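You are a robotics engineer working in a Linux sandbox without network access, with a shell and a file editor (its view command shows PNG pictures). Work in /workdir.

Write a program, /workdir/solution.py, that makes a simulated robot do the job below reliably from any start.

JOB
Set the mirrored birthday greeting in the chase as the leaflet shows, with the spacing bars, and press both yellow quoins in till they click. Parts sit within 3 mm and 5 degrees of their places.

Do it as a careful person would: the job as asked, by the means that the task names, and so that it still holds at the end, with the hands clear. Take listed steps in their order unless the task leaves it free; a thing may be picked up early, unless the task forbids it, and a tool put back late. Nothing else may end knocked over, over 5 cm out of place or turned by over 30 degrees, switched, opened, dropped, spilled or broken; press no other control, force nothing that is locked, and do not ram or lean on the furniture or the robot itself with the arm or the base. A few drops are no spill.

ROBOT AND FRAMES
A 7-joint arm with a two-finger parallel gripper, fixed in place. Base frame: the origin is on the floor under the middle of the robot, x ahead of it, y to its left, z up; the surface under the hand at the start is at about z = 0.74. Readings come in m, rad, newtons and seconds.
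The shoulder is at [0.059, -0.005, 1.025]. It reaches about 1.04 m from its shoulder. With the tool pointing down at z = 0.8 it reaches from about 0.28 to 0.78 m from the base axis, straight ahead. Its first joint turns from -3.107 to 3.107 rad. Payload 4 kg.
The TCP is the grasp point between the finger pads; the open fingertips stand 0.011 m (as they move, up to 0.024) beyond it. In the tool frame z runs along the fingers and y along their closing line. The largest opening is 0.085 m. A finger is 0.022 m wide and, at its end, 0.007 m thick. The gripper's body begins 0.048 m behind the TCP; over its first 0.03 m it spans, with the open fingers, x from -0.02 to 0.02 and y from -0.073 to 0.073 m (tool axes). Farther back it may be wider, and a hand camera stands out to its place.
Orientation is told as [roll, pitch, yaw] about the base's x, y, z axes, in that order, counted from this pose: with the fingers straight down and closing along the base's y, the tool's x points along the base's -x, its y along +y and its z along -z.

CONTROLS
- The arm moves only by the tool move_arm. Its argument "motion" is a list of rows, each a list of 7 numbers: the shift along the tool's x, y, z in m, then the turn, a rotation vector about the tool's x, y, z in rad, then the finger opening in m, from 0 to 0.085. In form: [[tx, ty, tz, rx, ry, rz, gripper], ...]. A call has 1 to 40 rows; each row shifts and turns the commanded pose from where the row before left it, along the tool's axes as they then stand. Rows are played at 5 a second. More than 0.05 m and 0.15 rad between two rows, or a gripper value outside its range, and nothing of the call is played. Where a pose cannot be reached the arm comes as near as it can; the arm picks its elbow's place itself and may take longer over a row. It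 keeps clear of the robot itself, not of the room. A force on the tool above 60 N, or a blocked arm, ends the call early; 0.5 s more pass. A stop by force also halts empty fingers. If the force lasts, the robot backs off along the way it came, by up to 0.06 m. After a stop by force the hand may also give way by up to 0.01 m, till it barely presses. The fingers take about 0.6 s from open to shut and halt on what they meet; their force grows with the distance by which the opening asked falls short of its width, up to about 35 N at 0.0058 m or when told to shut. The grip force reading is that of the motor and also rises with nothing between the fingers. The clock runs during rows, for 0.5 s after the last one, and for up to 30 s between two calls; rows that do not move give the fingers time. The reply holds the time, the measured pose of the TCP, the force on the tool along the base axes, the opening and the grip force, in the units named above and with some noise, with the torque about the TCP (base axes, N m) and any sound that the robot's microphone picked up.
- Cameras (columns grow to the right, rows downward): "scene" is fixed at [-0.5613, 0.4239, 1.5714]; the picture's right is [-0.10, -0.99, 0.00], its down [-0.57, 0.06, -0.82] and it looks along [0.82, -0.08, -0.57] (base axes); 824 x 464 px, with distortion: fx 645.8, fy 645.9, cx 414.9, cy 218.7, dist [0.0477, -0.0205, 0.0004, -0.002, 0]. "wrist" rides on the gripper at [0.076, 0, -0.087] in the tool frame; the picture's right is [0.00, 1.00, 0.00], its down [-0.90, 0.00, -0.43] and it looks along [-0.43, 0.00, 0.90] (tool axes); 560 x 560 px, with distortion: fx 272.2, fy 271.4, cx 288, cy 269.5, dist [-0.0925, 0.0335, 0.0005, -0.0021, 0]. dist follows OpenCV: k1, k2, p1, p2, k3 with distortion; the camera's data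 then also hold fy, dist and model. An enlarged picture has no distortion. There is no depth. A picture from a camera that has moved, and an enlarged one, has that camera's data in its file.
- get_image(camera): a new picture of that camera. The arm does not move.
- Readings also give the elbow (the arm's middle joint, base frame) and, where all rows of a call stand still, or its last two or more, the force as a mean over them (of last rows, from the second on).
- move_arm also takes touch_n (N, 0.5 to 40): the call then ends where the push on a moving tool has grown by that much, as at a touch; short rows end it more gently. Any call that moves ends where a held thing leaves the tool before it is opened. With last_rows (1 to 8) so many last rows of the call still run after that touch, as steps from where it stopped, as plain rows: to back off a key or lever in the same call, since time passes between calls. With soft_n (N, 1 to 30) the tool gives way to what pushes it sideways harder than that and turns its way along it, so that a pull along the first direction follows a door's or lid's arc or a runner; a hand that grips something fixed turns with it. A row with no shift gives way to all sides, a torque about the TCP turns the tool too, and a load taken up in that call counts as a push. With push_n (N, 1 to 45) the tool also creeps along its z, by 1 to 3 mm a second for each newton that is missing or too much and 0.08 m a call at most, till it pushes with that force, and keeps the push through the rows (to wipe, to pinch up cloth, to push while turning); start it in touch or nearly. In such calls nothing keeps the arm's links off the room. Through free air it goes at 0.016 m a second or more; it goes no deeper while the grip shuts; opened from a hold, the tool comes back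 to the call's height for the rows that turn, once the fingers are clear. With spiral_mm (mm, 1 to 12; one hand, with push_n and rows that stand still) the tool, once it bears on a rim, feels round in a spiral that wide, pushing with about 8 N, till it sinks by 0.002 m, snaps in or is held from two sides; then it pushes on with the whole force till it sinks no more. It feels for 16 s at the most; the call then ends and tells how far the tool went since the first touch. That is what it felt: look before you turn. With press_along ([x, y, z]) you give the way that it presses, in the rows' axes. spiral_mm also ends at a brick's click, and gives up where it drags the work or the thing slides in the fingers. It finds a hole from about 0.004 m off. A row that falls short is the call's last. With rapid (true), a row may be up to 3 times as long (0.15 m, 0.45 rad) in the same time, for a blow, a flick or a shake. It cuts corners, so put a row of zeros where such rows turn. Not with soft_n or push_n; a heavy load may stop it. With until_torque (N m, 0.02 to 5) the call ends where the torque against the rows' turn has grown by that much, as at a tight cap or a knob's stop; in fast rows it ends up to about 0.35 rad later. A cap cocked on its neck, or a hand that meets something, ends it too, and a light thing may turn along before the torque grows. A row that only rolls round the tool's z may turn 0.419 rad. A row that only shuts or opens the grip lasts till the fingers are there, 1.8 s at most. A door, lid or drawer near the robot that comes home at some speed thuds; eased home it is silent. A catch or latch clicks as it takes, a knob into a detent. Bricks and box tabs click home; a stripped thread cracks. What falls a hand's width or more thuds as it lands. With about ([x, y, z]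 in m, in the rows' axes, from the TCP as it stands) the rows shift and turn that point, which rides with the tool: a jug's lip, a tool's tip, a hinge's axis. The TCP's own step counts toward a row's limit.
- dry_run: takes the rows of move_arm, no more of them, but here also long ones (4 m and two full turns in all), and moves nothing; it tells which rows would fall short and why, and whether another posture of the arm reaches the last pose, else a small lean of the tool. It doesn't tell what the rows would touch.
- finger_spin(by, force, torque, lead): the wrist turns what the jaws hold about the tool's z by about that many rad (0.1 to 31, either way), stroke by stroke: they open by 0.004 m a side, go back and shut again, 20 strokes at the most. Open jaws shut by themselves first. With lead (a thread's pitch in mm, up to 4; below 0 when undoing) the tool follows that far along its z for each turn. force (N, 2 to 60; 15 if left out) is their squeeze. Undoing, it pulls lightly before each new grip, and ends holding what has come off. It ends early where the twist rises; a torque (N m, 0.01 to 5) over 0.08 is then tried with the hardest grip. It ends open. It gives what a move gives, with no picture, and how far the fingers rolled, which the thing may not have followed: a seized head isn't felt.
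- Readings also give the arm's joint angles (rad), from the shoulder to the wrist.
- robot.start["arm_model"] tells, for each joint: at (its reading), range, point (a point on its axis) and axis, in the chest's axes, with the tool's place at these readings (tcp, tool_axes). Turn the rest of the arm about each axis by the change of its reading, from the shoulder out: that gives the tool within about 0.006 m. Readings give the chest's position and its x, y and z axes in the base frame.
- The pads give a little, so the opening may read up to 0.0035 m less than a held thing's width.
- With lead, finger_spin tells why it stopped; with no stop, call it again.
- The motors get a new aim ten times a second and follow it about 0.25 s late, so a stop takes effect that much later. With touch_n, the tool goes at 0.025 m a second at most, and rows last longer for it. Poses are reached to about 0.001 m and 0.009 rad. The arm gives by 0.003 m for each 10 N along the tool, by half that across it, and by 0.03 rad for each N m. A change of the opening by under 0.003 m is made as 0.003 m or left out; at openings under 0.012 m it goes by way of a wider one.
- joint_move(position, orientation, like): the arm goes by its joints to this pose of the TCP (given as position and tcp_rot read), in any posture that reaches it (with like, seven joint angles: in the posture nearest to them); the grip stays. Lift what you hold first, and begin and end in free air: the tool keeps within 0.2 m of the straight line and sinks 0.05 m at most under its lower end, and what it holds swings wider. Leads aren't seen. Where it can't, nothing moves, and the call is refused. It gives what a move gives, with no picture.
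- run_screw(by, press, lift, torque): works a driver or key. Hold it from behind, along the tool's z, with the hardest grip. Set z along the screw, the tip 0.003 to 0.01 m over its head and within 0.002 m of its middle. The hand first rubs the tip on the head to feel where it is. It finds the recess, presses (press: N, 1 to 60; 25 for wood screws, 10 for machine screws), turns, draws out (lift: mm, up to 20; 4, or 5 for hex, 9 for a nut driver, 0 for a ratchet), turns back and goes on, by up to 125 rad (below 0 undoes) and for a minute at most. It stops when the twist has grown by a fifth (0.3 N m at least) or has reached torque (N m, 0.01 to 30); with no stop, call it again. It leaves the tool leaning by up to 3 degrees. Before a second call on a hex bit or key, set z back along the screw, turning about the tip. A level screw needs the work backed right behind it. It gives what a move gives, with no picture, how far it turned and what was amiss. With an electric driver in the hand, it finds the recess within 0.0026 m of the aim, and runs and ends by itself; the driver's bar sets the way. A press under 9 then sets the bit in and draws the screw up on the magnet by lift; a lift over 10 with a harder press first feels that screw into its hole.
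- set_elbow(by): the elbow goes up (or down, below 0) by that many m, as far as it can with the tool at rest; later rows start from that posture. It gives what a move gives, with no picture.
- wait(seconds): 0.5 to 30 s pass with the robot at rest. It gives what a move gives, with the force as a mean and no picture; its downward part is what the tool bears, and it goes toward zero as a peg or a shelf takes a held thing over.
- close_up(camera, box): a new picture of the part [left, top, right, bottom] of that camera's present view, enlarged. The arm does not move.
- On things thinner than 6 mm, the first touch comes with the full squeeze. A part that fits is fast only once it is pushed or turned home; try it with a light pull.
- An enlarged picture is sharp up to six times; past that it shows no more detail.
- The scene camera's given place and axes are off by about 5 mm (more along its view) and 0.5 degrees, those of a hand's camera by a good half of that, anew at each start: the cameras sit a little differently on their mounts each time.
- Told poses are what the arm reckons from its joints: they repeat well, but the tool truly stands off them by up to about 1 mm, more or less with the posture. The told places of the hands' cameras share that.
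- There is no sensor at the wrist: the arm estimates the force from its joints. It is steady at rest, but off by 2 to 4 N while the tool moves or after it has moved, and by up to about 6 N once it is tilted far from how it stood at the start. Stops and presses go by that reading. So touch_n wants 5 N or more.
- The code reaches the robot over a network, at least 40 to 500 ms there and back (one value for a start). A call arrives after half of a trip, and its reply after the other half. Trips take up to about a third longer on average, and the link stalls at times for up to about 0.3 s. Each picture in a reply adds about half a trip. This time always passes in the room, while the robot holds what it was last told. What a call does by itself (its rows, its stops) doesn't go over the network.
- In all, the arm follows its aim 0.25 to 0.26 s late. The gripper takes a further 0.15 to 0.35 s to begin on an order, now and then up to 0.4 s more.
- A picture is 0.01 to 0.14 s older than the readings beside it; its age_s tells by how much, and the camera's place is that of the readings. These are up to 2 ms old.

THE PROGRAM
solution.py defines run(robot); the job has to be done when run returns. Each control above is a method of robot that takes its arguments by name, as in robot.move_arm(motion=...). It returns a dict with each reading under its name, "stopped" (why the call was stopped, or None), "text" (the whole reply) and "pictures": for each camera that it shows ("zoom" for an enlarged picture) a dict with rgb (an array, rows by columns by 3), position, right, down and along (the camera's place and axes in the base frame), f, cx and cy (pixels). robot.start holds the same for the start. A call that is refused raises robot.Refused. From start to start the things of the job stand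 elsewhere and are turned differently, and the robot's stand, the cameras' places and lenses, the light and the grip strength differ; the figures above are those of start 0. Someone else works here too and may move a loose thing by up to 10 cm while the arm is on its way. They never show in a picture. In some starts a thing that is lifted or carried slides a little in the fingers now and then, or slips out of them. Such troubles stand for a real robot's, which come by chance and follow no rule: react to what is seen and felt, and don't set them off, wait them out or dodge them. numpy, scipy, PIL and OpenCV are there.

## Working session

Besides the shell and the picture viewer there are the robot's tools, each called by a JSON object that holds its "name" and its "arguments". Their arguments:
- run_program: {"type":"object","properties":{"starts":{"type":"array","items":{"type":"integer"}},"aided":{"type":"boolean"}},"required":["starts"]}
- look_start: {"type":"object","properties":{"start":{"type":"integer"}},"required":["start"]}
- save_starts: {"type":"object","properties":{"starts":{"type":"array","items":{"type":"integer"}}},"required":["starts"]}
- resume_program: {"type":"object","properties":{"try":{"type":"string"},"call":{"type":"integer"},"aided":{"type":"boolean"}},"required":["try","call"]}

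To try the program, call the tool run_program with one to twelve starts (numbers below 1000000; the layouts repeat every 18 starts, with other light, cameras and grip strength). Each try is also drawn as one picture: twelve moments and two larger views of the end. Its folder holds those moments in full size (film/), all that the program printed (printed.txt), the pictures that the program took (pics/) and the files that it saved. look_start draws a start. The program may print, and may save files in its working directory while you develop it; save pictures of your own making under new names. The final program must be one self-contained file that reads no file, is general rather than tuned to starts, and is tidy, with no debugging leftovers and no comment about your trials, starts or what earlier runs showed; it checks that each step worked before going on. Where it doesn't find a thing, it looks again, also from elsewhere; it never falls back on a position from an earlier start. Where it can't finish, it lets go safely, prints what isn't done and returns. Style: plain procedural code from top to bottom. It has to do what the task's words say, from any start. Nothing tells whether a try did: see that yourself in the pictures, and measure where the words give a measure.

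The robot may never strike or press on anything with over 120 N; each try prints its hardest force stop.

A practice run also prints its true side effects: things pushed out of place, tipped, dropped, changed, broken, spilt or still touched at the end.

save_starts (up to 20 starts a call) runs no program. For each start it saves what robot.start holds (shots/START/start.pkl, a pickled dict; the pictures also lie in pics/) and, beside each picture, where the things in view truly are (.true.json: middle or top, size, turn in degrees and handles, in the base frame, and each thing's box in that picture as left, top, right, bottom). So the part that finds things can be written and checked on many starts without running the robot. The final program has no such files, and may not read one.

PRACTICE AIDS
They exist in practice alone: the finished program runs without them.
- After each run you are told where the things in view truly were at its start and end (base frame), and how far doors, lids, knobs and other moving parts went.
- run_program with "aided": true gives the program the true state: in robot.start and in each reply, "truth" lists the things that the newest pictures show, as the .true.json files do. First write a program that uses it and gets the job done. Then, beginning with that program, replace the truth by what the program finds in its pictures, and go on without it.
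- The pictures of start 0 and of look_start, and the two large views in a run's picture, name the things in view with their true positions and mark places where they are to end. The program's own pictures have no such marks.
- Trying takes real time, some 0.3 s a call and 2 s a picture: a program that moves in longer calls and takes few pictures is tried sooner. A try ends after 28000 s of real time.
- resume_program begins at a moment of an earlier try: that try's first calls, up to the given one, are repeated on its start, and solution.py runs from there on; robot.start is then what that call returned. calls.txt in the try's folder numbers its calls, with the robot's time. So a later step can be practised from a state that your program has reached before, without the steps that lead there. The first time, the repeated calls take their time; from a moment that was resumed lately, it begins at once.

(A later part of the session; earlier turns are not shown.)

```bash
cd /workdir/dev && cat p8_set.py p9_run.py dbg.py off.py t11.py j_probe.py j_stop.py
```

```text
# ---------------------------------------------------------------- setting the forme

# Where a part is lowered into the chase, from its place, to leave room for the fingers; and the step by which
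# that spot is varied when the part doesn't go in.  In mm.
ENTRY = {"brown bar": ((-5, -13), (-1, -1)), "red bar": ((0, -17), (-0.6, 0)), "silver bar": ((0, -9.5), (0.8, 0)),
         "quoin": ((0, 0), (0, -0.4)), **dict.fromkeys(TYPE, ((-7, -12), (-1.5, -1)))}
OVERSHOOT = 0.8 * MM  # a push goes on this far past the place, to close all gaps


def forme():
    """The parts in the leaflet's order: the middle of each in the chase, and the axes along which it is pushed there."""
    slots = []

    def add(kinds, right, top, axes):
        for kind in kinds:
            half = SHAPES[kind]["half"]
            place = np.array([right * MM, top * MM, FLOOR - SHAPES["chase"]["half"][2]]) + half * [-1, -1, 1]
            slots.append({"kind": kind, "place": place, "axes": axes, "play": 0.6 * MM, "pushes": 0, "steps": 0})
            right -= 2 * half[0] / MM

    add(ROWS[0], 98.5, 57.6, (1, 0))
    add(["brown bar"], 98.5, 21.6, (1, 0))
    add(ROWS[1], 98.5, 9.6, (1, 0))
    add(["red bar"], -81.6, 57.6, (1,))
    add(["silver bar"], 97.5, -26.4, (1,))
    add(["quoin"], 70, -41.1, ())
    add(["quoin"], -22, -41.1, ())
    return slots


def offsets(thing, slot):
    """How far the corners of a thing are from those of a place, in the axes of the chase."""
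    (R, centre), shape = in_chase(thing["pose"]), SHAPES[slot["kind"]]
    twins = shape["same"] + [about_z(np.pi)] * (slot["kind"] == "H")
    R = max((R @ twin for twin in twins), key=np.trace)
    return corners_of((R, centre, shape["half"])) - corners_of((LEVEL, slot["place"], shape["half"]))


def holders():
    """For each place, the part that lies flat at it or at its entry; None where there is none."""
    found = []
    for slot in S["slots"]:
        options = [(abs(off).max(), index) for index, thing in enumerate(S["things"])
                   if thing["kind"] == slot["kind"] and not any(thing is other for other in found)
                   for off in [offsets(thing, slot)]
                   if (off > [-0.016, -0.026, -0.003]).all() and (off < [0.008, 0.004, 0.003]).all()
                   and np.ptp(off, axis=0).max() < 0.012]
        found.append(S["things"][min(options)[1]] if options else None)
    return found


def loose_things():
    placed = holders()
    return [thing for thing in S["things"] if not any(thing is other for other in placed)]


def entry_for(slot, held, attempt=0):
    """A cost, the lowest pose of the tool at the entry to a place, and the height that is left; None if it can't be."""
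    entry, step = np.array(ENTRY[slot["kind"]]) * MM
    middle = slot["place"] + [*(entry + attempt * step), 0]
    boxes, options = obstacles(joined(S["chase"], (LEVEL, middle))[1], 0.2), []
    for twin in SHAPES[slot["kind"]]["same"]:
        lowest = joined(S["chase"], joined((twin, middle), inverse(held["pose"])))
        strain = awkwardness(lowest) if lowest[0][2, 2] < -0.8 else None
        for drop in np.arange(0.5, 9.1, 0.5) * MM if strain is not None else ():
            pose = shifted(lowest, drop * UP)
            if min(clearance(pose, held["width"] + spare, boxes) for spare in (0, 3 * MM)) > 0.6 * MM:
                options.append((strain + 50 * drop, pose, drop))
                break
    return min(options, key=lambda option: option[0], default=None)


def enter(slot):
    """Lowers the load into the chase at the entry to its place and lets go.  False if it doesn't go in."""
    held, wall_top = S["held"], S["table"] + 0.02
    for attempt in either_way(1, 2):
        plan = entry_for(slot, held, attempt)
        view = plan and travel(shifted(plan[1], (0.027 - plan[2]) * UP), rest=1) and check_load()
        if not view:
            return False
        boxes = bodies(S["things"]) + moving_boxes(S["tool"])[-1:]
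        chase = fit("chase", S["chase"], [view], NEAR, stiffness([MM, MM, 1e-5, 1e-4, 1e-4, 0.003]), boxes)
        if match("chase", chase, [view], boxes) < 0.25:
            return False
        follow_chase(chase)
        plan = entry_for(slot, held, attempt)
        if not plan or not trim(shifted(plan[1], (0.027 - plan[2]) * UP)):
            return False
        move(plan[1], 2 * MM, touch_n=6)
        if S["held"] and "bar" in held["kind"]:
            check_load()
        if not S["held"]:
            return False
        underside = np.sort(corners_of(body(held["kind"], joined(S["tool"], held["pose"]), False))[:, 2])[:4]
        if underside.max() < wall_top - 2.5 * MM:
            let_go(underside.mean() - S["table"] - FLOOR)
            return True
        print(f"The {name_of(held['kind'])} caught on its way in.")
        if not rise():
            return False
    return False


def push_for(thing, slot, axis):
    """The opening, and the first and last pose, of fingers that push a part to its place along an axis of the chase."""
    half, axes = SHAPES[slot["kind"]]["half"], S["chase"][0].T
    way, length = axes[axis], max(slot["place"][axis] - in_chase(thing["pose"])[1][axis], 0)
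    rear = thing["pose"][1] * [1, 1, 0] - half[axis] * way + (S["table"] + FLOOR) * UP
    boxes, own = obstacles(rear, 0.2, thing), [body(thing["kind"], thing["pose"])]
    heading, least, best = work_heading(), np.inf, None
    ways = product((0, 0.5, -0.5, 1), (0, 0.03), (0.004, 0.007, 0.0105, 0.015), either_way(0.004, 0.007), (0, 0.007))
    for cost, spin, opening, height, side, short in sorted(
            (0.2 * abs(spin) + 3 * opening + 12 * height + 25 * abs(side) + 100 * short, spin, opening, height, side, short)
            for spin, opening, height, side, short in ways if short < length or not short):
        R = tool_axes(heading + spin * np.pi)
        edge_on = abs(R[:, 0] @ way) > 0.7
        ahead = 0.011 if edge_on else opening / 2 + PAD
        touching = R, rear - ahead * way + side * axes[1 - axis] + (height + fingertip(opening)) * UP
        strain = awkwardness(touching)
        if (cost > least or strain is None or height > 2 * half[2] - 3 * MM or opening and edge_on
                or clearance(touching, opening, own) < -1.5 * MM
                or clearance(shifted(touching, (length - (short or 1.5 * MM)) * way), opening, boxes) < 0.4 * MM):
            continue
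        for gap in np.array([0.6, 1, 1.5, 2.5, 4]) * MM:
            first = shifted(touching, -gap * way)
            room = min(clearance(first, opening, boxes), gaps(finger_boxes(first, opening)[:2], own).min())
            total = cost + strain + 0.5 * ramp(room, 2.2 * MM, 0.4 * MM)
            if room > 0.4 * MM and total < least:
                least, best = total, (opening, first, shifted(touching, (length - (short or -OVERSHOOT)) * way))
    return best


def push_home(thing, slot):
    """Pushes a part against its neighbours, along each axis in which it falls short of its place."""
    for axis in slot["axes"]:
        plan = offsets(thing, slot)[:, axis].min() < -slot["play"] and push_for(thing, slot, axis)
        if plan and reach_down(plan[1], plan[0]):
            last, way = plan[2], S["chase"][0][:, axis]
            play(line(S["tool"], last, 2 * MM) + [last, last, shifted(last, -1.5 * MM * way)])
            rise()
            R, centre = in_chase(thing["pose"])
            centre[axis] = slot["place"][axis]
            thing["pose"] = joined(S["chase"], (max(QUARTER_TURNS, key=lambda Q: np.trace(Q.T @ R)), centre))
    slot["pushes"] += 1
    slot["play"] = min(0.3 * MM + 0.4 * MM * slot["pushes"], 2 * MM)


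def press(thing):
    """Presses on a quoin, harder and harder, till it clicks."""
    top, clicks = thing["pose"][1] + SHAPES["quoin"]["half"][2] * UP, S["clicks"]
    if reach_down((tool_axes(work_heading()), top + (fingertip(0) + 1.5 * MM) * UP), 0):
        for force in (15, 30, 45):
            if S["clicks"] == clicks:
                call("move_arm", motion=[[0.0] * 7] * 10, push_n=force)
        rise()


def is_home(thing, slot):
    return bool(thing) and all(offsets(thing, slot)[:, axis].min() >= -slot["play"] for axis in slot["axes"])


def unfinished():
    """The places that are not done, each with the part that lies at it."""
    quoins = S["slots"][-2:]
    return [(slot, thing) for slot, thing in zip(S["slots"], holders())
            if not is_home(thing, slot) or any(slot is quoin for quoin in quoins[S["clicks"]:])]


def work_on(slot, thing):
    """Does the next thing that a place needs.  False if there is no way to go on."""
    if thing and slot["kind"] == "quoin":
        press(thing)
        return True
    if thing:
        push_home(thing, slot)
        return True
    strays = [other for other in loose_things() if is_over_chase(other["pose"][1])]
    thing = examine(strays[0]) if strays else find(slot["kind"])
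    if not thing or not any(thing is other for other in loose_things()):
        return bool(strays or thing)
    wanted = thing["kind"] == slot["kind"]
    taken = take(thing, wanted and (lambda held: entry_for(slot, held)))
    if taken and wanted and enter(slot):
        slot.update(play=0.6 * MM, pushes=0)
    lay_aside()
    return taken is not None


# ---------------------------------------------------------------- the job

def get_ready():
    """Brings the elbow up, and finds the chase, the mats, the leaflet and the parts."""
    first = SHOULDER + 0.42 * about_z(-1.0)[:, 0] + 0.1 * UP
    try:
        call("joint_move", position=first.tolist(), orientation=[0.0, 0.0, np.pi - 1.0], like=[-1.0, 0.2, 0, 1.5, 0, 1.4, 0])
    except S["robot"].Refused:
        print("The arm keeps the posture that it has.")
    for span in (0.55, 0.8, 1.1):
        S["mount"] = LEVEL, np.zeros(3)
        views = overview()
        S["chase"] = views and find_chase(views, np.mean([mat[1] for mat in S["mats"]], axis=0), span)
        if S["chase"] and gauge():
            for mat in S["mats"]:
                scan(mat[1], 0.56)
            return True
    return False


def next_step():
    """Works on the first place that isn't done, and looks at the outcome.  False when it is over."""
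    left = unfinished()
    if not left:
        return False
    slot, thing = left[0]
    for earlier in S["slots"]:
        if earlier is slot:
            break
        earlier["play"] = 2 * MM
    slot["steps"] += 1
    return slot["steps"] <= 14 and work_on(slot, thing) and inspect_chase()


def run(robot):
    S.update(robot=robot, reply=robot.start, tool=tool_pose(robot.start), lens=robot.start["pictures"]["wrist"],
             opening=OPEN, held=None, table=0.74, tall=[], things=[], slots=forme(), missed=[], clicks=0)
    if not get_ready():
        print("Not done: the chase and the mats were not found, so nothing is set.")
        return
    while next_step():
        pass
    rise()
    left = ", ".join(name_of(slot["kind"]) for slot, _ in unfinished())
    print(f"Not done: {left}." if left else "The forme is set and both quoins have clicked.")


import pickle, time, copy, traceback, base64
np.set_printoptions(suppress=True, precision=2, linewidth=200)
_G = dict(globals())
LOGF, TRACE = open('log.pkl', 'wb'), open('trace.txt', 'w')
N = dict(call=0, view=0, step=0)
def state():
    return {k: v for k, v in S.items() if k not in ('robot', 'lens', 'reply')}
def log(what, **k):
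    pickle.dump(dict(k, what=what, call=N['call']), LOGF); LOGF.flush()
def trace(*a):
    _print(*a, file=TRACE, flush=True)
_print = print
def print(*a):
    _print(*a); trace('PRINT', *a)
def told(t):
    if not t: return str(t)
    R, c = t['pose']
    if S.get('chase') and is_over_chase(c):
        R, c = in_chase(t['pose']); w = 'in'
    else: c = c - S['table'] * UP; w = 'at'
    return f"{t['kind'][:3]}:{t.get('merit', 0):.2f} {w}({c[0]*1e3:.1f},{c[1]*1e3:.1f},{c[2]*1e3:.1f}) y{np.degrees(np.arctan2(R[1,0],R[0,0])):.1f} t{np.degrees(np.arccos(np.clip(R[2,2],-1,1))):.0f}"
class Counting:
    def __init__(self, robot): self.robot, self.start, self.Refused = robot, robot.start, robot.Refused
    def __getattr__(self, name):
        def f(**k):
            r = getattr(self.robot, name)(**k); N['call'] += 1; return r
        return f
def view_of(picture, hand=()):
    view = _G['view_of'](picture, hand)
    view['id'] = N['view']; N['view'] += 1
    log('view', id=view['id'], picture=dict(picture, rgb=cv2.imencode('.png', picture['rgb'])[1]), hand=list(hand), tool=S['tool'], mount=S['mount'])
    return view
def call(control, **arguments):
    r = _G['call'](control, **arguments)
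    p = in_chase(S['tool'])[1] if S.get('chase') and is_over_chase(S['tool'][1]) else S['tool'][1]
    trace('      ', N['call'], control[:4], len(arguments.get('motion', [])), *[f'{k}={v}' for k, v in arguments.items() if k in ('touch_n', 'push_n')], 't', r['time_s'], 'p', np.round(p * 1e3, 1), 'F', r['ft_force'], 'w', r['width'], 'j', np.round(np.array(r['joint angles'])[[2, 6]], 2), (r['stopped'] or '')[:70], r.get('heard') or '')
    return r
def revise(views, middle, span):
    log('revise', S=state(), ids=[v['id'] for v in views], middle=middle, span=span)
    old = list(S['things']); t0 = time.process_time()
    _G['revise'](views, middle, span)
    new = [t for t in S['things'] if not any(t is o for o in old)]
    trace('    revise', [v['id'] for v in views], f'{span:.2f} {time.process_time()-t0:.1f}s', len(old), '>', len(S['things']), ' | '.join(map(told, new)))
def check_load():
    log('load', S=state(), id=N['view']); before = S['held']['pose']
    v = _G['check_load']()
    a = S['held']['pose']
    trace('    load', N['view'] - 1, bool(v), 'shift', (a[1] - before[1]) * 1e3, 'turn', np.degrees(turn_vector(a[0] @ before[0].T)))
    return v
def follow_chase(pose):
    d = in_chase(pose); trace('    chase', d[1][:2] * 1e3, f'{np.degrees(turn_vector(d[0])[2]):.2f}')
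    _G['follow_chase'](pose)
def pick(thing, pose, opening, held):
    g = inverse(held['pose'])
    trace('  pick', told(thing), f"lean {np.degrees(norm(lean_of(pose[0]))):.0f} w {held['width']*1e3:.0f} open {opening*1e3:.0f} tip", (g[1] + g[0][:, 2] * fingertip(held['width'])) * 1e3)
    r = _G['pick'](thing, pose, opening, held); trace('  picked', r); return r
def traced(name, show=lambda r: r):
    def f(*a, **k):
        r = _G[name](*a, **k); trace('  ' + name, show(r)); return r
    globals()[name] = f
traced('examine', told); traced('find', told); traced('enter'); traced('lay_aside'); traced('inspect_chase'); traced('gauge', lambda r: (r, S['table'], S['mount'][1] * 1e3, S['chase'][1]))
traced('push_for', lambda r: r and (r[0], in_chase(r[1])[1] * 1e3, in_chase(r[2])[1] * 1e3, round(np.degrees(heading_of(in_chase(r[1])[0])))))
def next_step():
    log('step', S=state(), step=N['step'])
    left = unfinished()
    if left: trace('STEP', N['step'], 'call', N['call'], 'slot', 20 - len(left), left[0][0]['kind'], told(left[0][1]), left[0][1] and offsets(left[0][1], left[0][0]).min(0) * 1e3, f'cpu {time.process_time():.0f}')
    N['step'] += 1
    if left and STOP(left[0][0], left[0][1]): return False
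    return _G['next_step']()
STOP = lambda slot, thing: False
def resume(robot, folder, step):
    f = open(folder + '/log.pkl', 'rb')
    while True:
        e = pickle.load(f)
        if e['what'] == 'lens': lens = e['lens']; log('lens', lens=lens)
        if e['what'] == 'step' and e['step'] == step: break
    S.update(e['S']); N.update(call=e['call'], step=step)
    S.update(robot=robot, lens=lens, reply=robot.start)
    _G['call']('wait', seconds=0.5)
BODY = None
def run(robot):
    robot = Counting(robot)
    try:
        if BODY: BODY(robot)
        else:
            log('lens', lens=robot.start['pictures']['wrist']); _G['run'](robot)
    except Exception:
        print(traceback.format_exc())
    log('end', S=state())
    print('steps', N['step'], 'calls', N['call'], 'views', N['view'], f'cpu {time.process_time():.0f}')
import sys,time,json,glob,pickle,os
sys.path.insert(0,'/workdir/dev')
from data import load
for f in sorted(glob.glob('/workdir/dev/p[0-9]_*.py')): exec(compile(open(f).read(),f,'exec'))
np.set_printoptions(suppress=True,precision=2,linewidth=170)
def views_of(st):
    L=load(st); S['mount']=(LEVEL,np.zeros(3)); V={}
    for t,p,r,_ in L[1:]:
        pose=(Rotation.from_euler('xyz',r['tcp_rot']).as_matrix()@DOWN,np.array(r['position']))
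        V.setdefault(t,[]).append(view_of(p,finger_boxes(pose,r['width'])))
    S['white']=table_tint(V['A'][0]); S['table']=0.74
    return V,L[0][3]
def open_run(name):
    global RUN
    RUN=pickle.load(open(glob.glob(f'/workdir/runs/{name}*/log.pkl')[0],'rb')); S.update(RUN['S']); return RUN
def V_(i):
    p=RUN['views'][i]; v=view_of(dict(p,rgb=cv2.imdecode(p['rgb'],1)),p['hand']); v['tool']=p['tool']; return v
def tagged(*tags): return [V_(i) for i,p in enumerate(RUN['views']) if p['tag'] in tags]
def draw(view,things,scale=1.0,text=True,boxes=()):
    im=cv2.resize(np.uint8(view['image'][...,::-1]),None,fx=scale,fy=scale,interpolation=cv2.INTER_CUBIC if scale>=1 else cv2.INTER_AREA)
    for t in things:
        kind,pose,*q=(t['kind'],t['pose'],t.get('merit',0)) if isinstance(t,dict) else t
        P,_,s=outline(SHAPES[kind],pose,view,list(boxes))
        for u,k in zip((project(view,P)+.5)*scale-.5,s): cv2.circle(im,(int(u[0]*16),int(u[1]*16)),11,[(255,0,255),(255,255,0),(0,255,0),(0,128,255)][k],-1,cv2.LINE_AA,4)
        u=project(view,pose[1])*scale
        if text and len(P): cv2.putText(im,kind[:3]+(' %.2f'%q[0] if q else ''),(int(u[0])-20,int(u[1])-22),0,.45,(0,0,255),1,cv2.LINE_AA)
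    return im
def sheet(ims,cols,name='/workdir/v/a.png'):
    ims=list(ims)
    while len(ims)%cols: ims.append(ims[0]*0)
    cv2.imwrite(name,np.vstack([np.hstack(ims[i:i+cols]) for i in range(0,len(ims),cols)]))
def truth_kind(t):
    n=t['name'].split()
    return '*' if n[0]=='star' else n[1].upper() if n[0]=='letter' else 'chase' if n[1]=='chase' else 'quoin' if n[1]=='quoin' else n[0]+' bar'
def open_log(name):
    global EV,VIEWS
    f=open(glob.glob(f'/workdir/runs/{name}*/log.pkl')[0],'rb'); EV=[]
    while True:
        try: EV.append(pickle.load(f))
        except Exception: break
    VIEWS={e['id']:e for e in EV if e['what']=='view'}; S.update([e for e in EV if 'S' in e][-1]['S']); return EV
def W_(i):
    e=VIEWS[i]; p=e['picture']; v=view_of(dict(p,rgb=cv2.imdecode(p['rgb'],1)),e['hand']); v['tool']=e['tool']; v['id']=i; return v
def at(e):
    import copy; S.update(copy.deepcopy(e['S']))
# offline planning test
exec(open('/workdir/dev/off.py').read())
def desc(g):
    pose,opening,held=g; l=lean_of(pose[0]); grip=inverse(held['pose']); tip=grip[1]+grip[0][:,2]*fingertip(held['width'])
    return f"lean{np.degrees(norm(l)):.0f} w{held['width']*1e3:.0f}+{(opening-held['width'])*1e3:.0f} tip{np.round(tip*1e3).astype(int)}"
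for st in map(int,sys.argv[1:]):
    D=pickle.load(open(f'old/things{st}.pkl','rb')); S.update(D); S.update(table=.74,slots=forme(),missed=[],clicks=0,held=None,opening=OPEN,tool=(tool_axes(0),S['chase'][1]+.1*UP))
    S['chase']=(S['chase'][0],S['chase'][1]*[1,1,0]+.75*UP)
    _,T=load(st)[0][2:4]
    for t in S['things']:   # trust truth for upright ones
        for u in T[1:]:
            if norm(t['pose'][1]-u['centre'])<.008 and u['tilt']<2 and truth_kind(u) in TYPE:
                t['kind']=truth_kind(u); t['pose']=(about_z(np.radians(u['yaw'])),np.array(u['centre'])-.001*UP)
    out=[]; t0=time.time()
    for slot in S['slots']:
        k=slot['kind']; c=[t for t in loose_things() if t['kind']==k]
        if c:
            t=best_of(c); t1=time.time(); turns=turns_left(k,t['pose'][0]); spots=free_spots([])
            g=not turns and best_grip(t,lambda h: entry_for(slot,h))
            if g:
                e=entry_for(slot,g[2])
                if k not in TYPE or norm(lean_of(g[0][0]))>.5 or g[1]-g[2]['width']<.01: out.append(f"{k[:3]}:{desc(g)} drop{e[2]*1e3:.1f}")
            else:
                for left in range(max(turns-1,0),turns+1):
                    g=best_grip(t,lambda h: rest_for(h,left,spots))
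                    if g: break
                out.append(f"{k[:3]}:STAGE {turns}>{left} {desc(g) if g else 'NONE'} r{norm((t['pose'][1]-SHOULDER)[:2]):.2f}")
            if time.time()-t1>2: out.append('%s %.0fs'%(k,time.time()-t1))
            S['things']=[x for x in S['things'] if x is not t]
        new=dict(kind=k,merit=.9,pose=joined(S['chase'],(LEVEL,slot['place']+[*np.array(ENTRY[k][0])*MM,0]))); S['things'].append(new)
        for axis in slot['axes']:
            p=push_for(new,slot,axis)
            if not p or st==18 and k in ('I','Y','brown bar','red bar'): out.append(f"push {k}{axis} "+(f"o{p[0]} {(in_chase(p[1])[1]-(fingertip(p[0])-.004)*UP)*1e3} h{np.degrees(heading_of(in_chase(p[1])[0])):.0f}" if p else 'NONE'))
            R,c=in_chase(new['pose']); c[axis]=slot['place'][axis]; new['pose']=joined(S['chase'],(R,c))
    print(st,'%.0fs'%(time.time()-t0),' | '.join(out),flush=True)
def BODY(robot):
    resume(robot, '/workdir/runs/016_start21', 0)
    R = tool_axes(work_heading()); W = lambda x, y, z: S['chase'][1] + S['chase'][0] @ np.array([x, y, z - 4]) * MM
    S['opening'] = 0.0; tip = fingertip(0) * UP
    travel((R, W(0, 0, 30) + tip)); set_fingers(0)
    # arm response: raw rows, commanded pose tracked by hand
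    rng = np.random.default_rng(0); cmd = np.zeros(3); p0 = S['tool'][1].copy(); R0 = S['tool'][0].copy(); rec = []
    def raw(d, n=1, rest=0, **k):
        nonlocal cmd
        r = call('move_arm', motion=[[*map(float, np.array(d) * MM / n), 0, 0, 0, 0.0]] * n + [[0.0] * 7] * rest, **k); cmd = cmd + d
        e = (S['tool'][1] - p0) @ R0 * 1e3 - cmd
        rec.append((d, n, rest, e, turn_vector(R0.T @ S['tool'][0]) * 1e3, r['joint angles']))
    for i in range(4): raw([0, 0, 0])
    for i in range(8): raw([0, .3, 0])
    for i in range(8): raw([0, -.3, 0])
    for i in range(8): raw([.3, 0, 0])
    for i in range(8): raw([-.3, 0, 0])
    for rest in (0, 4):
        for i in range(5): raw([0, 0, 10], 5, rest); raw([0, 0, -10], 5, rest)
    for i in range(10): raw([0, 0, 1])
    for i in range(10): raw([0, 0, -1])
    for i in range(4): raw([0, 10, 0], 2); raw([0, -10, 0], 2)
    for i in range(4): raw([10, 0, 0], 2); raw([-10, 0, 0], 2)
    with open('resp.txt', 'w') as f:
        for d, n, rest, e, w, j in rec: f.write(f'{d} {n} {rest} e {e} w {np.round(w,1)}\n')
    # finger profile against the inside of the +y wall
    for spin, offs in ((0, (6, 7, 7.7, 8.5, 9.5, 11, 13, 16, 20)), (np.pi / 2, (9, 10, 10.7, 11.5, 12.5))):
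        R = tool_axes(work_heading() + spin)
        for d in offs:
            travel((R, W(0, 57.6 - d, 18) + tip))
            move((R, W(0, 57.6 - d, -3) + tip), 1.5 * MM, touch_n=6)
            p = in_chase(S['tool'])[1] * 1e3
            print(f'spin {spin:.1f} off {57.6 - p[1]:.1f} tip below wall top {10 - p[2] + tip[2] * 1e3:.1f}', S['reply']['ft_force'])
            move(shifted(S['tool'], .02 * UP))
    inspect_chase()
STOP = lambda slot, thing: slot['kind'] == 'B'
```

View /workdir/start0/pics/000_scene.png

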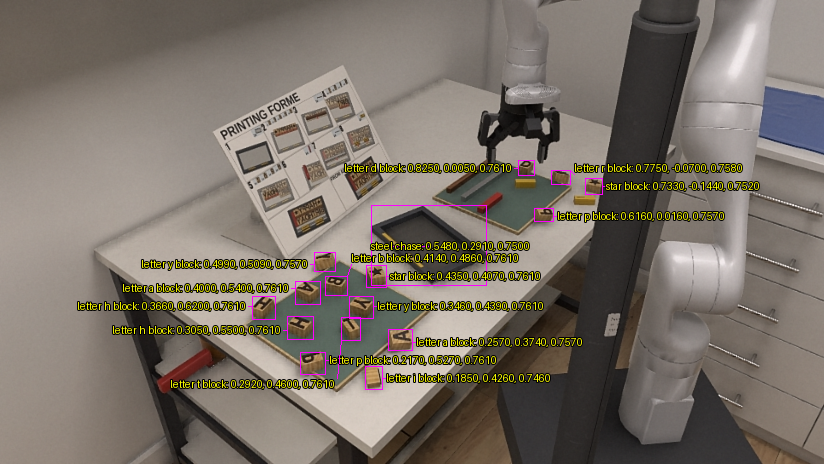

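```bash
cd /workdir/runs && ls | tail -5; cat 017*/printed.txt; sed -n 1,200p 017*/resp.txt | awk 'NR>36' | head -70; ls /workdir/v | head -30
```

```text
014_start34
014_start35
015_start28
016_start21
017_start21
spin 0.0 off 6.7 tip below wall top 6.2 [-0.4, -1.7, 2.1]
spin 0.0 off 7.3 tip below wall top 6.0 [-0.8, 0.0, 1.4]
spin 0.0 off 7.6 tip below wall top 6.2 [-0.3, -1.0, 2.4]
spin 0.0 off 8.2 tip below wall top 6.3 [-0.2, -0.8, 3.2]
spin 0.0 off 12.0 tip below wall top 12.1 [1.3, -1.9, 0.9]
spin 0.0 off 12.1 tip below wall top 14.0 [0.4, 0.0, 2.7]
spin 0.0 off 13.1 tip below wall top 14.2 [-1.9, -2.1, 5.4]
spin 0.0 off 15.0 tip below wall top 14.2 [-1.9, -1.1, 5.1]
spin 0.0 off 19.8 tip below wall top 14.2 [-1.1, -1.5, 2.2]
spin 1.6 off 9.2 tip below wall top 0.4 [-0.5, 0.6, 2.2]
spin 1.6 off 9.6 tip below wall top 0.3 [-0.5, -0.4, 1.8]
spin 1.6 off 11.8 tip below wall top 14.4 [-1.6, -2.4, 6.3]
spin 1.6 off 11.5 tip below wall top 14.3 [-0.7, -1.6, 2.8]
spin 1.6 off 11.7 tip below wall top 14.2 [-1.5, -1.3, 3.9]
steps 0 calls 203 views 2 cpu 1
[0, 0, 10] 5 0 e [-0.1  -0.57  0.4 ] w [-0. -2. -0.]
[0, 0, -10] 5 0 e [ 0.34 -0.5   0.3 ] w [0. 0. 0.]
[0, 0, 10] 5 0 e [ 0.09 -0.31  0.4 ] w [-0. -2. -0.]
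[0, 0, -10] 5 0 e [ 0.06 -0.44 -0.1 ] w [0. 0. 0.]
[0, 0, 10] 5 0 e [ 0.31 -0.28  0.3 ] w [-0. -2. -0.]
[0, 0, -10] 5 0 e [ 0.06 -0.08  0.1 ] w [0. 0. 0.]
[0, 0, 10] 5 0 e [ 0.7  -0.14  0.2 ] w [-0. -2. -0.]
[0, 0, -10] 5 0 e [ 0.28 -0.41  0.1 ] w [0. 0. 0.]
[0, 0, 10] 5 0 e [ 0.2  -0.48  0.5 ] w [-0. -2. -0.]
[0, 0, -10] 5 0 e [-0.22 -0.39  0.1 ] w [0. 0. 0.]
[0, 0, 10] 5 4 e [ 0.33 -0.14  0.5 ] w [-0. -2. -0.]
[0, 0, -10] 5 4 e [0.08 0.06 0.6 ] w [0. 0. 0.]
[0, 0, 10] 5 4 e [ 0.73 -0.36  0.3 ] w [0. 0. 0.]
[0, 0, -10] 5 4 e [ 0.11 -0.17  0.3 ] w [0. 0. 0.]
[0, 0, 10] 5 4 e [ 0.42 -0.09 -0.4 ] w [0. 0. 0.]
[0, 0, -10] 5 4 e [-0.05 -0.28  0.3 ] w [-0. -2. -0.]
[0, 0, 10] 5 4 e [ 0.59 -0.34 -0.2 ] w [0. 0. 0.]
[0, 0, -10] 5 4 e [ 0.17 -0.25  0.5 ] w [-0. -2. -0.]
[0, 0, 10] 5 4 e [ 0.7 -0.5  0.2] w [0. 0. 0.]
[0, 0, -10] 5 4 e [ 0.  -0.   0.4] w [0. 0. 0.]
[0, 0, 1] 1 0 e [ 0.  -0.   0.6] w [-0. -2. -0.]
[0, 0, 1] 1 0 e [-0.11  0.16  0.3 ] w [0. 0. 0.]
[0, 0, 1] 1 0 e [-0.14  0.02  0.5 ] w [0. 0. 0.]
[0, 0, 1] 1 0 e [-0.11 -0.2   0.7 ] w [0. 0. 0.]
[0, 0, 1] 1 0 e [-0.03 -0.14  0.5 ] w [0. 0. 0.]
[0, 0, 1] 1 0 e [ 0.06 -0.09  0.2 ] w [0. 0. 0.]
[0, 0, 1] 1 0 e [-0.22 -0.04 -0.4 ] w [0. 0. 0.]
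[0, 0, 1] 1 0 e [ 0.   -0.01 -0.1 ] w [0. 0. 0.]
[0, 0, 1] 1 0 e [-0.08 -0.07 -0.  ] w [-0. -2. -0.]
[0, 0, 1] 1 0 e [ 0.06 -0.09 -0.2 ] w [-0. -2. -0.]
[0, 0, -1] 1 0 e [ 0.06 -0.09 -0.2 ] w [0. 0. 0.]
[0, 0, -1] 1 0 e [ 0.25  0.16 -0.1 ] w [0. 0. 0.]
[0, 0, -1] 1 0 e [0.25 0.16 0.9 ] w [0. 0. 0.]
[0, 0, -1] 1 0 e [0.08 0.05 0.5 ] w [0. 0. 0.]
[0, 0, -1] 1 0 e [ 0.37 -0.36  0.7 ] w [0. 0. 0.]
[0, 0, -1] 1 0 e [0.22 0.03 0.5 ] w [0. 0. 0.]
[0, 0, -1] 1 0 e [ 0.33 -0.14  0.4 ] w [0. 0. 0.]
[0, 0, -1] 1 0 e [ 0.33 -0.14  0.6 ] w [0. 0. 0.]
[0, 0, -1] 1 0 e [0.22 0.03 0.3 ] w [0. 0. 0.]
[0, 0, -1] 1 0 e [ 0.28 -0.05  0.3 ] w [0. 0. 0.]
[0, 10, 0] 2 0 e [ 0.85 -0.45  0.61] w [0. 0. 0.]
[0, -10, 0] 2 0 e [ 0.64 -0.41  0.3 ] w [-0. -2. -0.]
[0, 10, 0] 2 0 e [0.06 0.35 0.21] w [0. 0. 0.]
[0, -10, 0] 2 0 e [ 0.39 -0.22  0.3 ] w [-0. -2. -0.]
[0, 10, 0] 2 0 e [-0.24 -0.1   0.51] w [ 1. -0.  0.]
[0, -10, 0] 2 0 e [-0.24 -0.53 -0.  ] w [-0. -2. -0.]
[0, 10, 0] 2 0 e [0.23 0.1  0.21] w [ 1. -0.  0.]
[0, -10, 0] 2 0 e [-0.05 -0.28 -0.2 ] w [-0. -2. -0.]
[10, 0, 0] 2 0 e [ 0.26  0.24 -0.2 ] w [-0. -2. -0.]
[-10, 0, 0] 2 0 e [0.33 0.23 0.  ] w [0. 0. 0.]
[10, 0, 0] 2 0 e [0.29 0.02 0.7 ] w [-0. -2. -0.]
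[-10, 0, 0] 2 0 e [ 0.26 -0.55  0.5 ] w [0. 0. 0.]
[10, 0, 0] 2 0 e [ 0.38 -0.29  0.8 ] w [-0. -2. -0.]
[-10, 0, 0] 2 0 e [ 0.42 -0.44  0.2 ] w [0. 0. 0.]
[10, 0, 0] 2 0 e [-0.04 -0.57 -0.3 ] w [-0. -2. -0.]
[-10, 0, 0] 2 0 e [ 0.04 -0.58  0.1 ] w [0. 0. 0.]
a.png
b.png
brown.png
grey.png
l0.png
l1.png
l2.png
o0.png
o1.png
plan.png
quoin.png
quoin2.png
red.png
sc0.png
sc1.png
sc2.png
```

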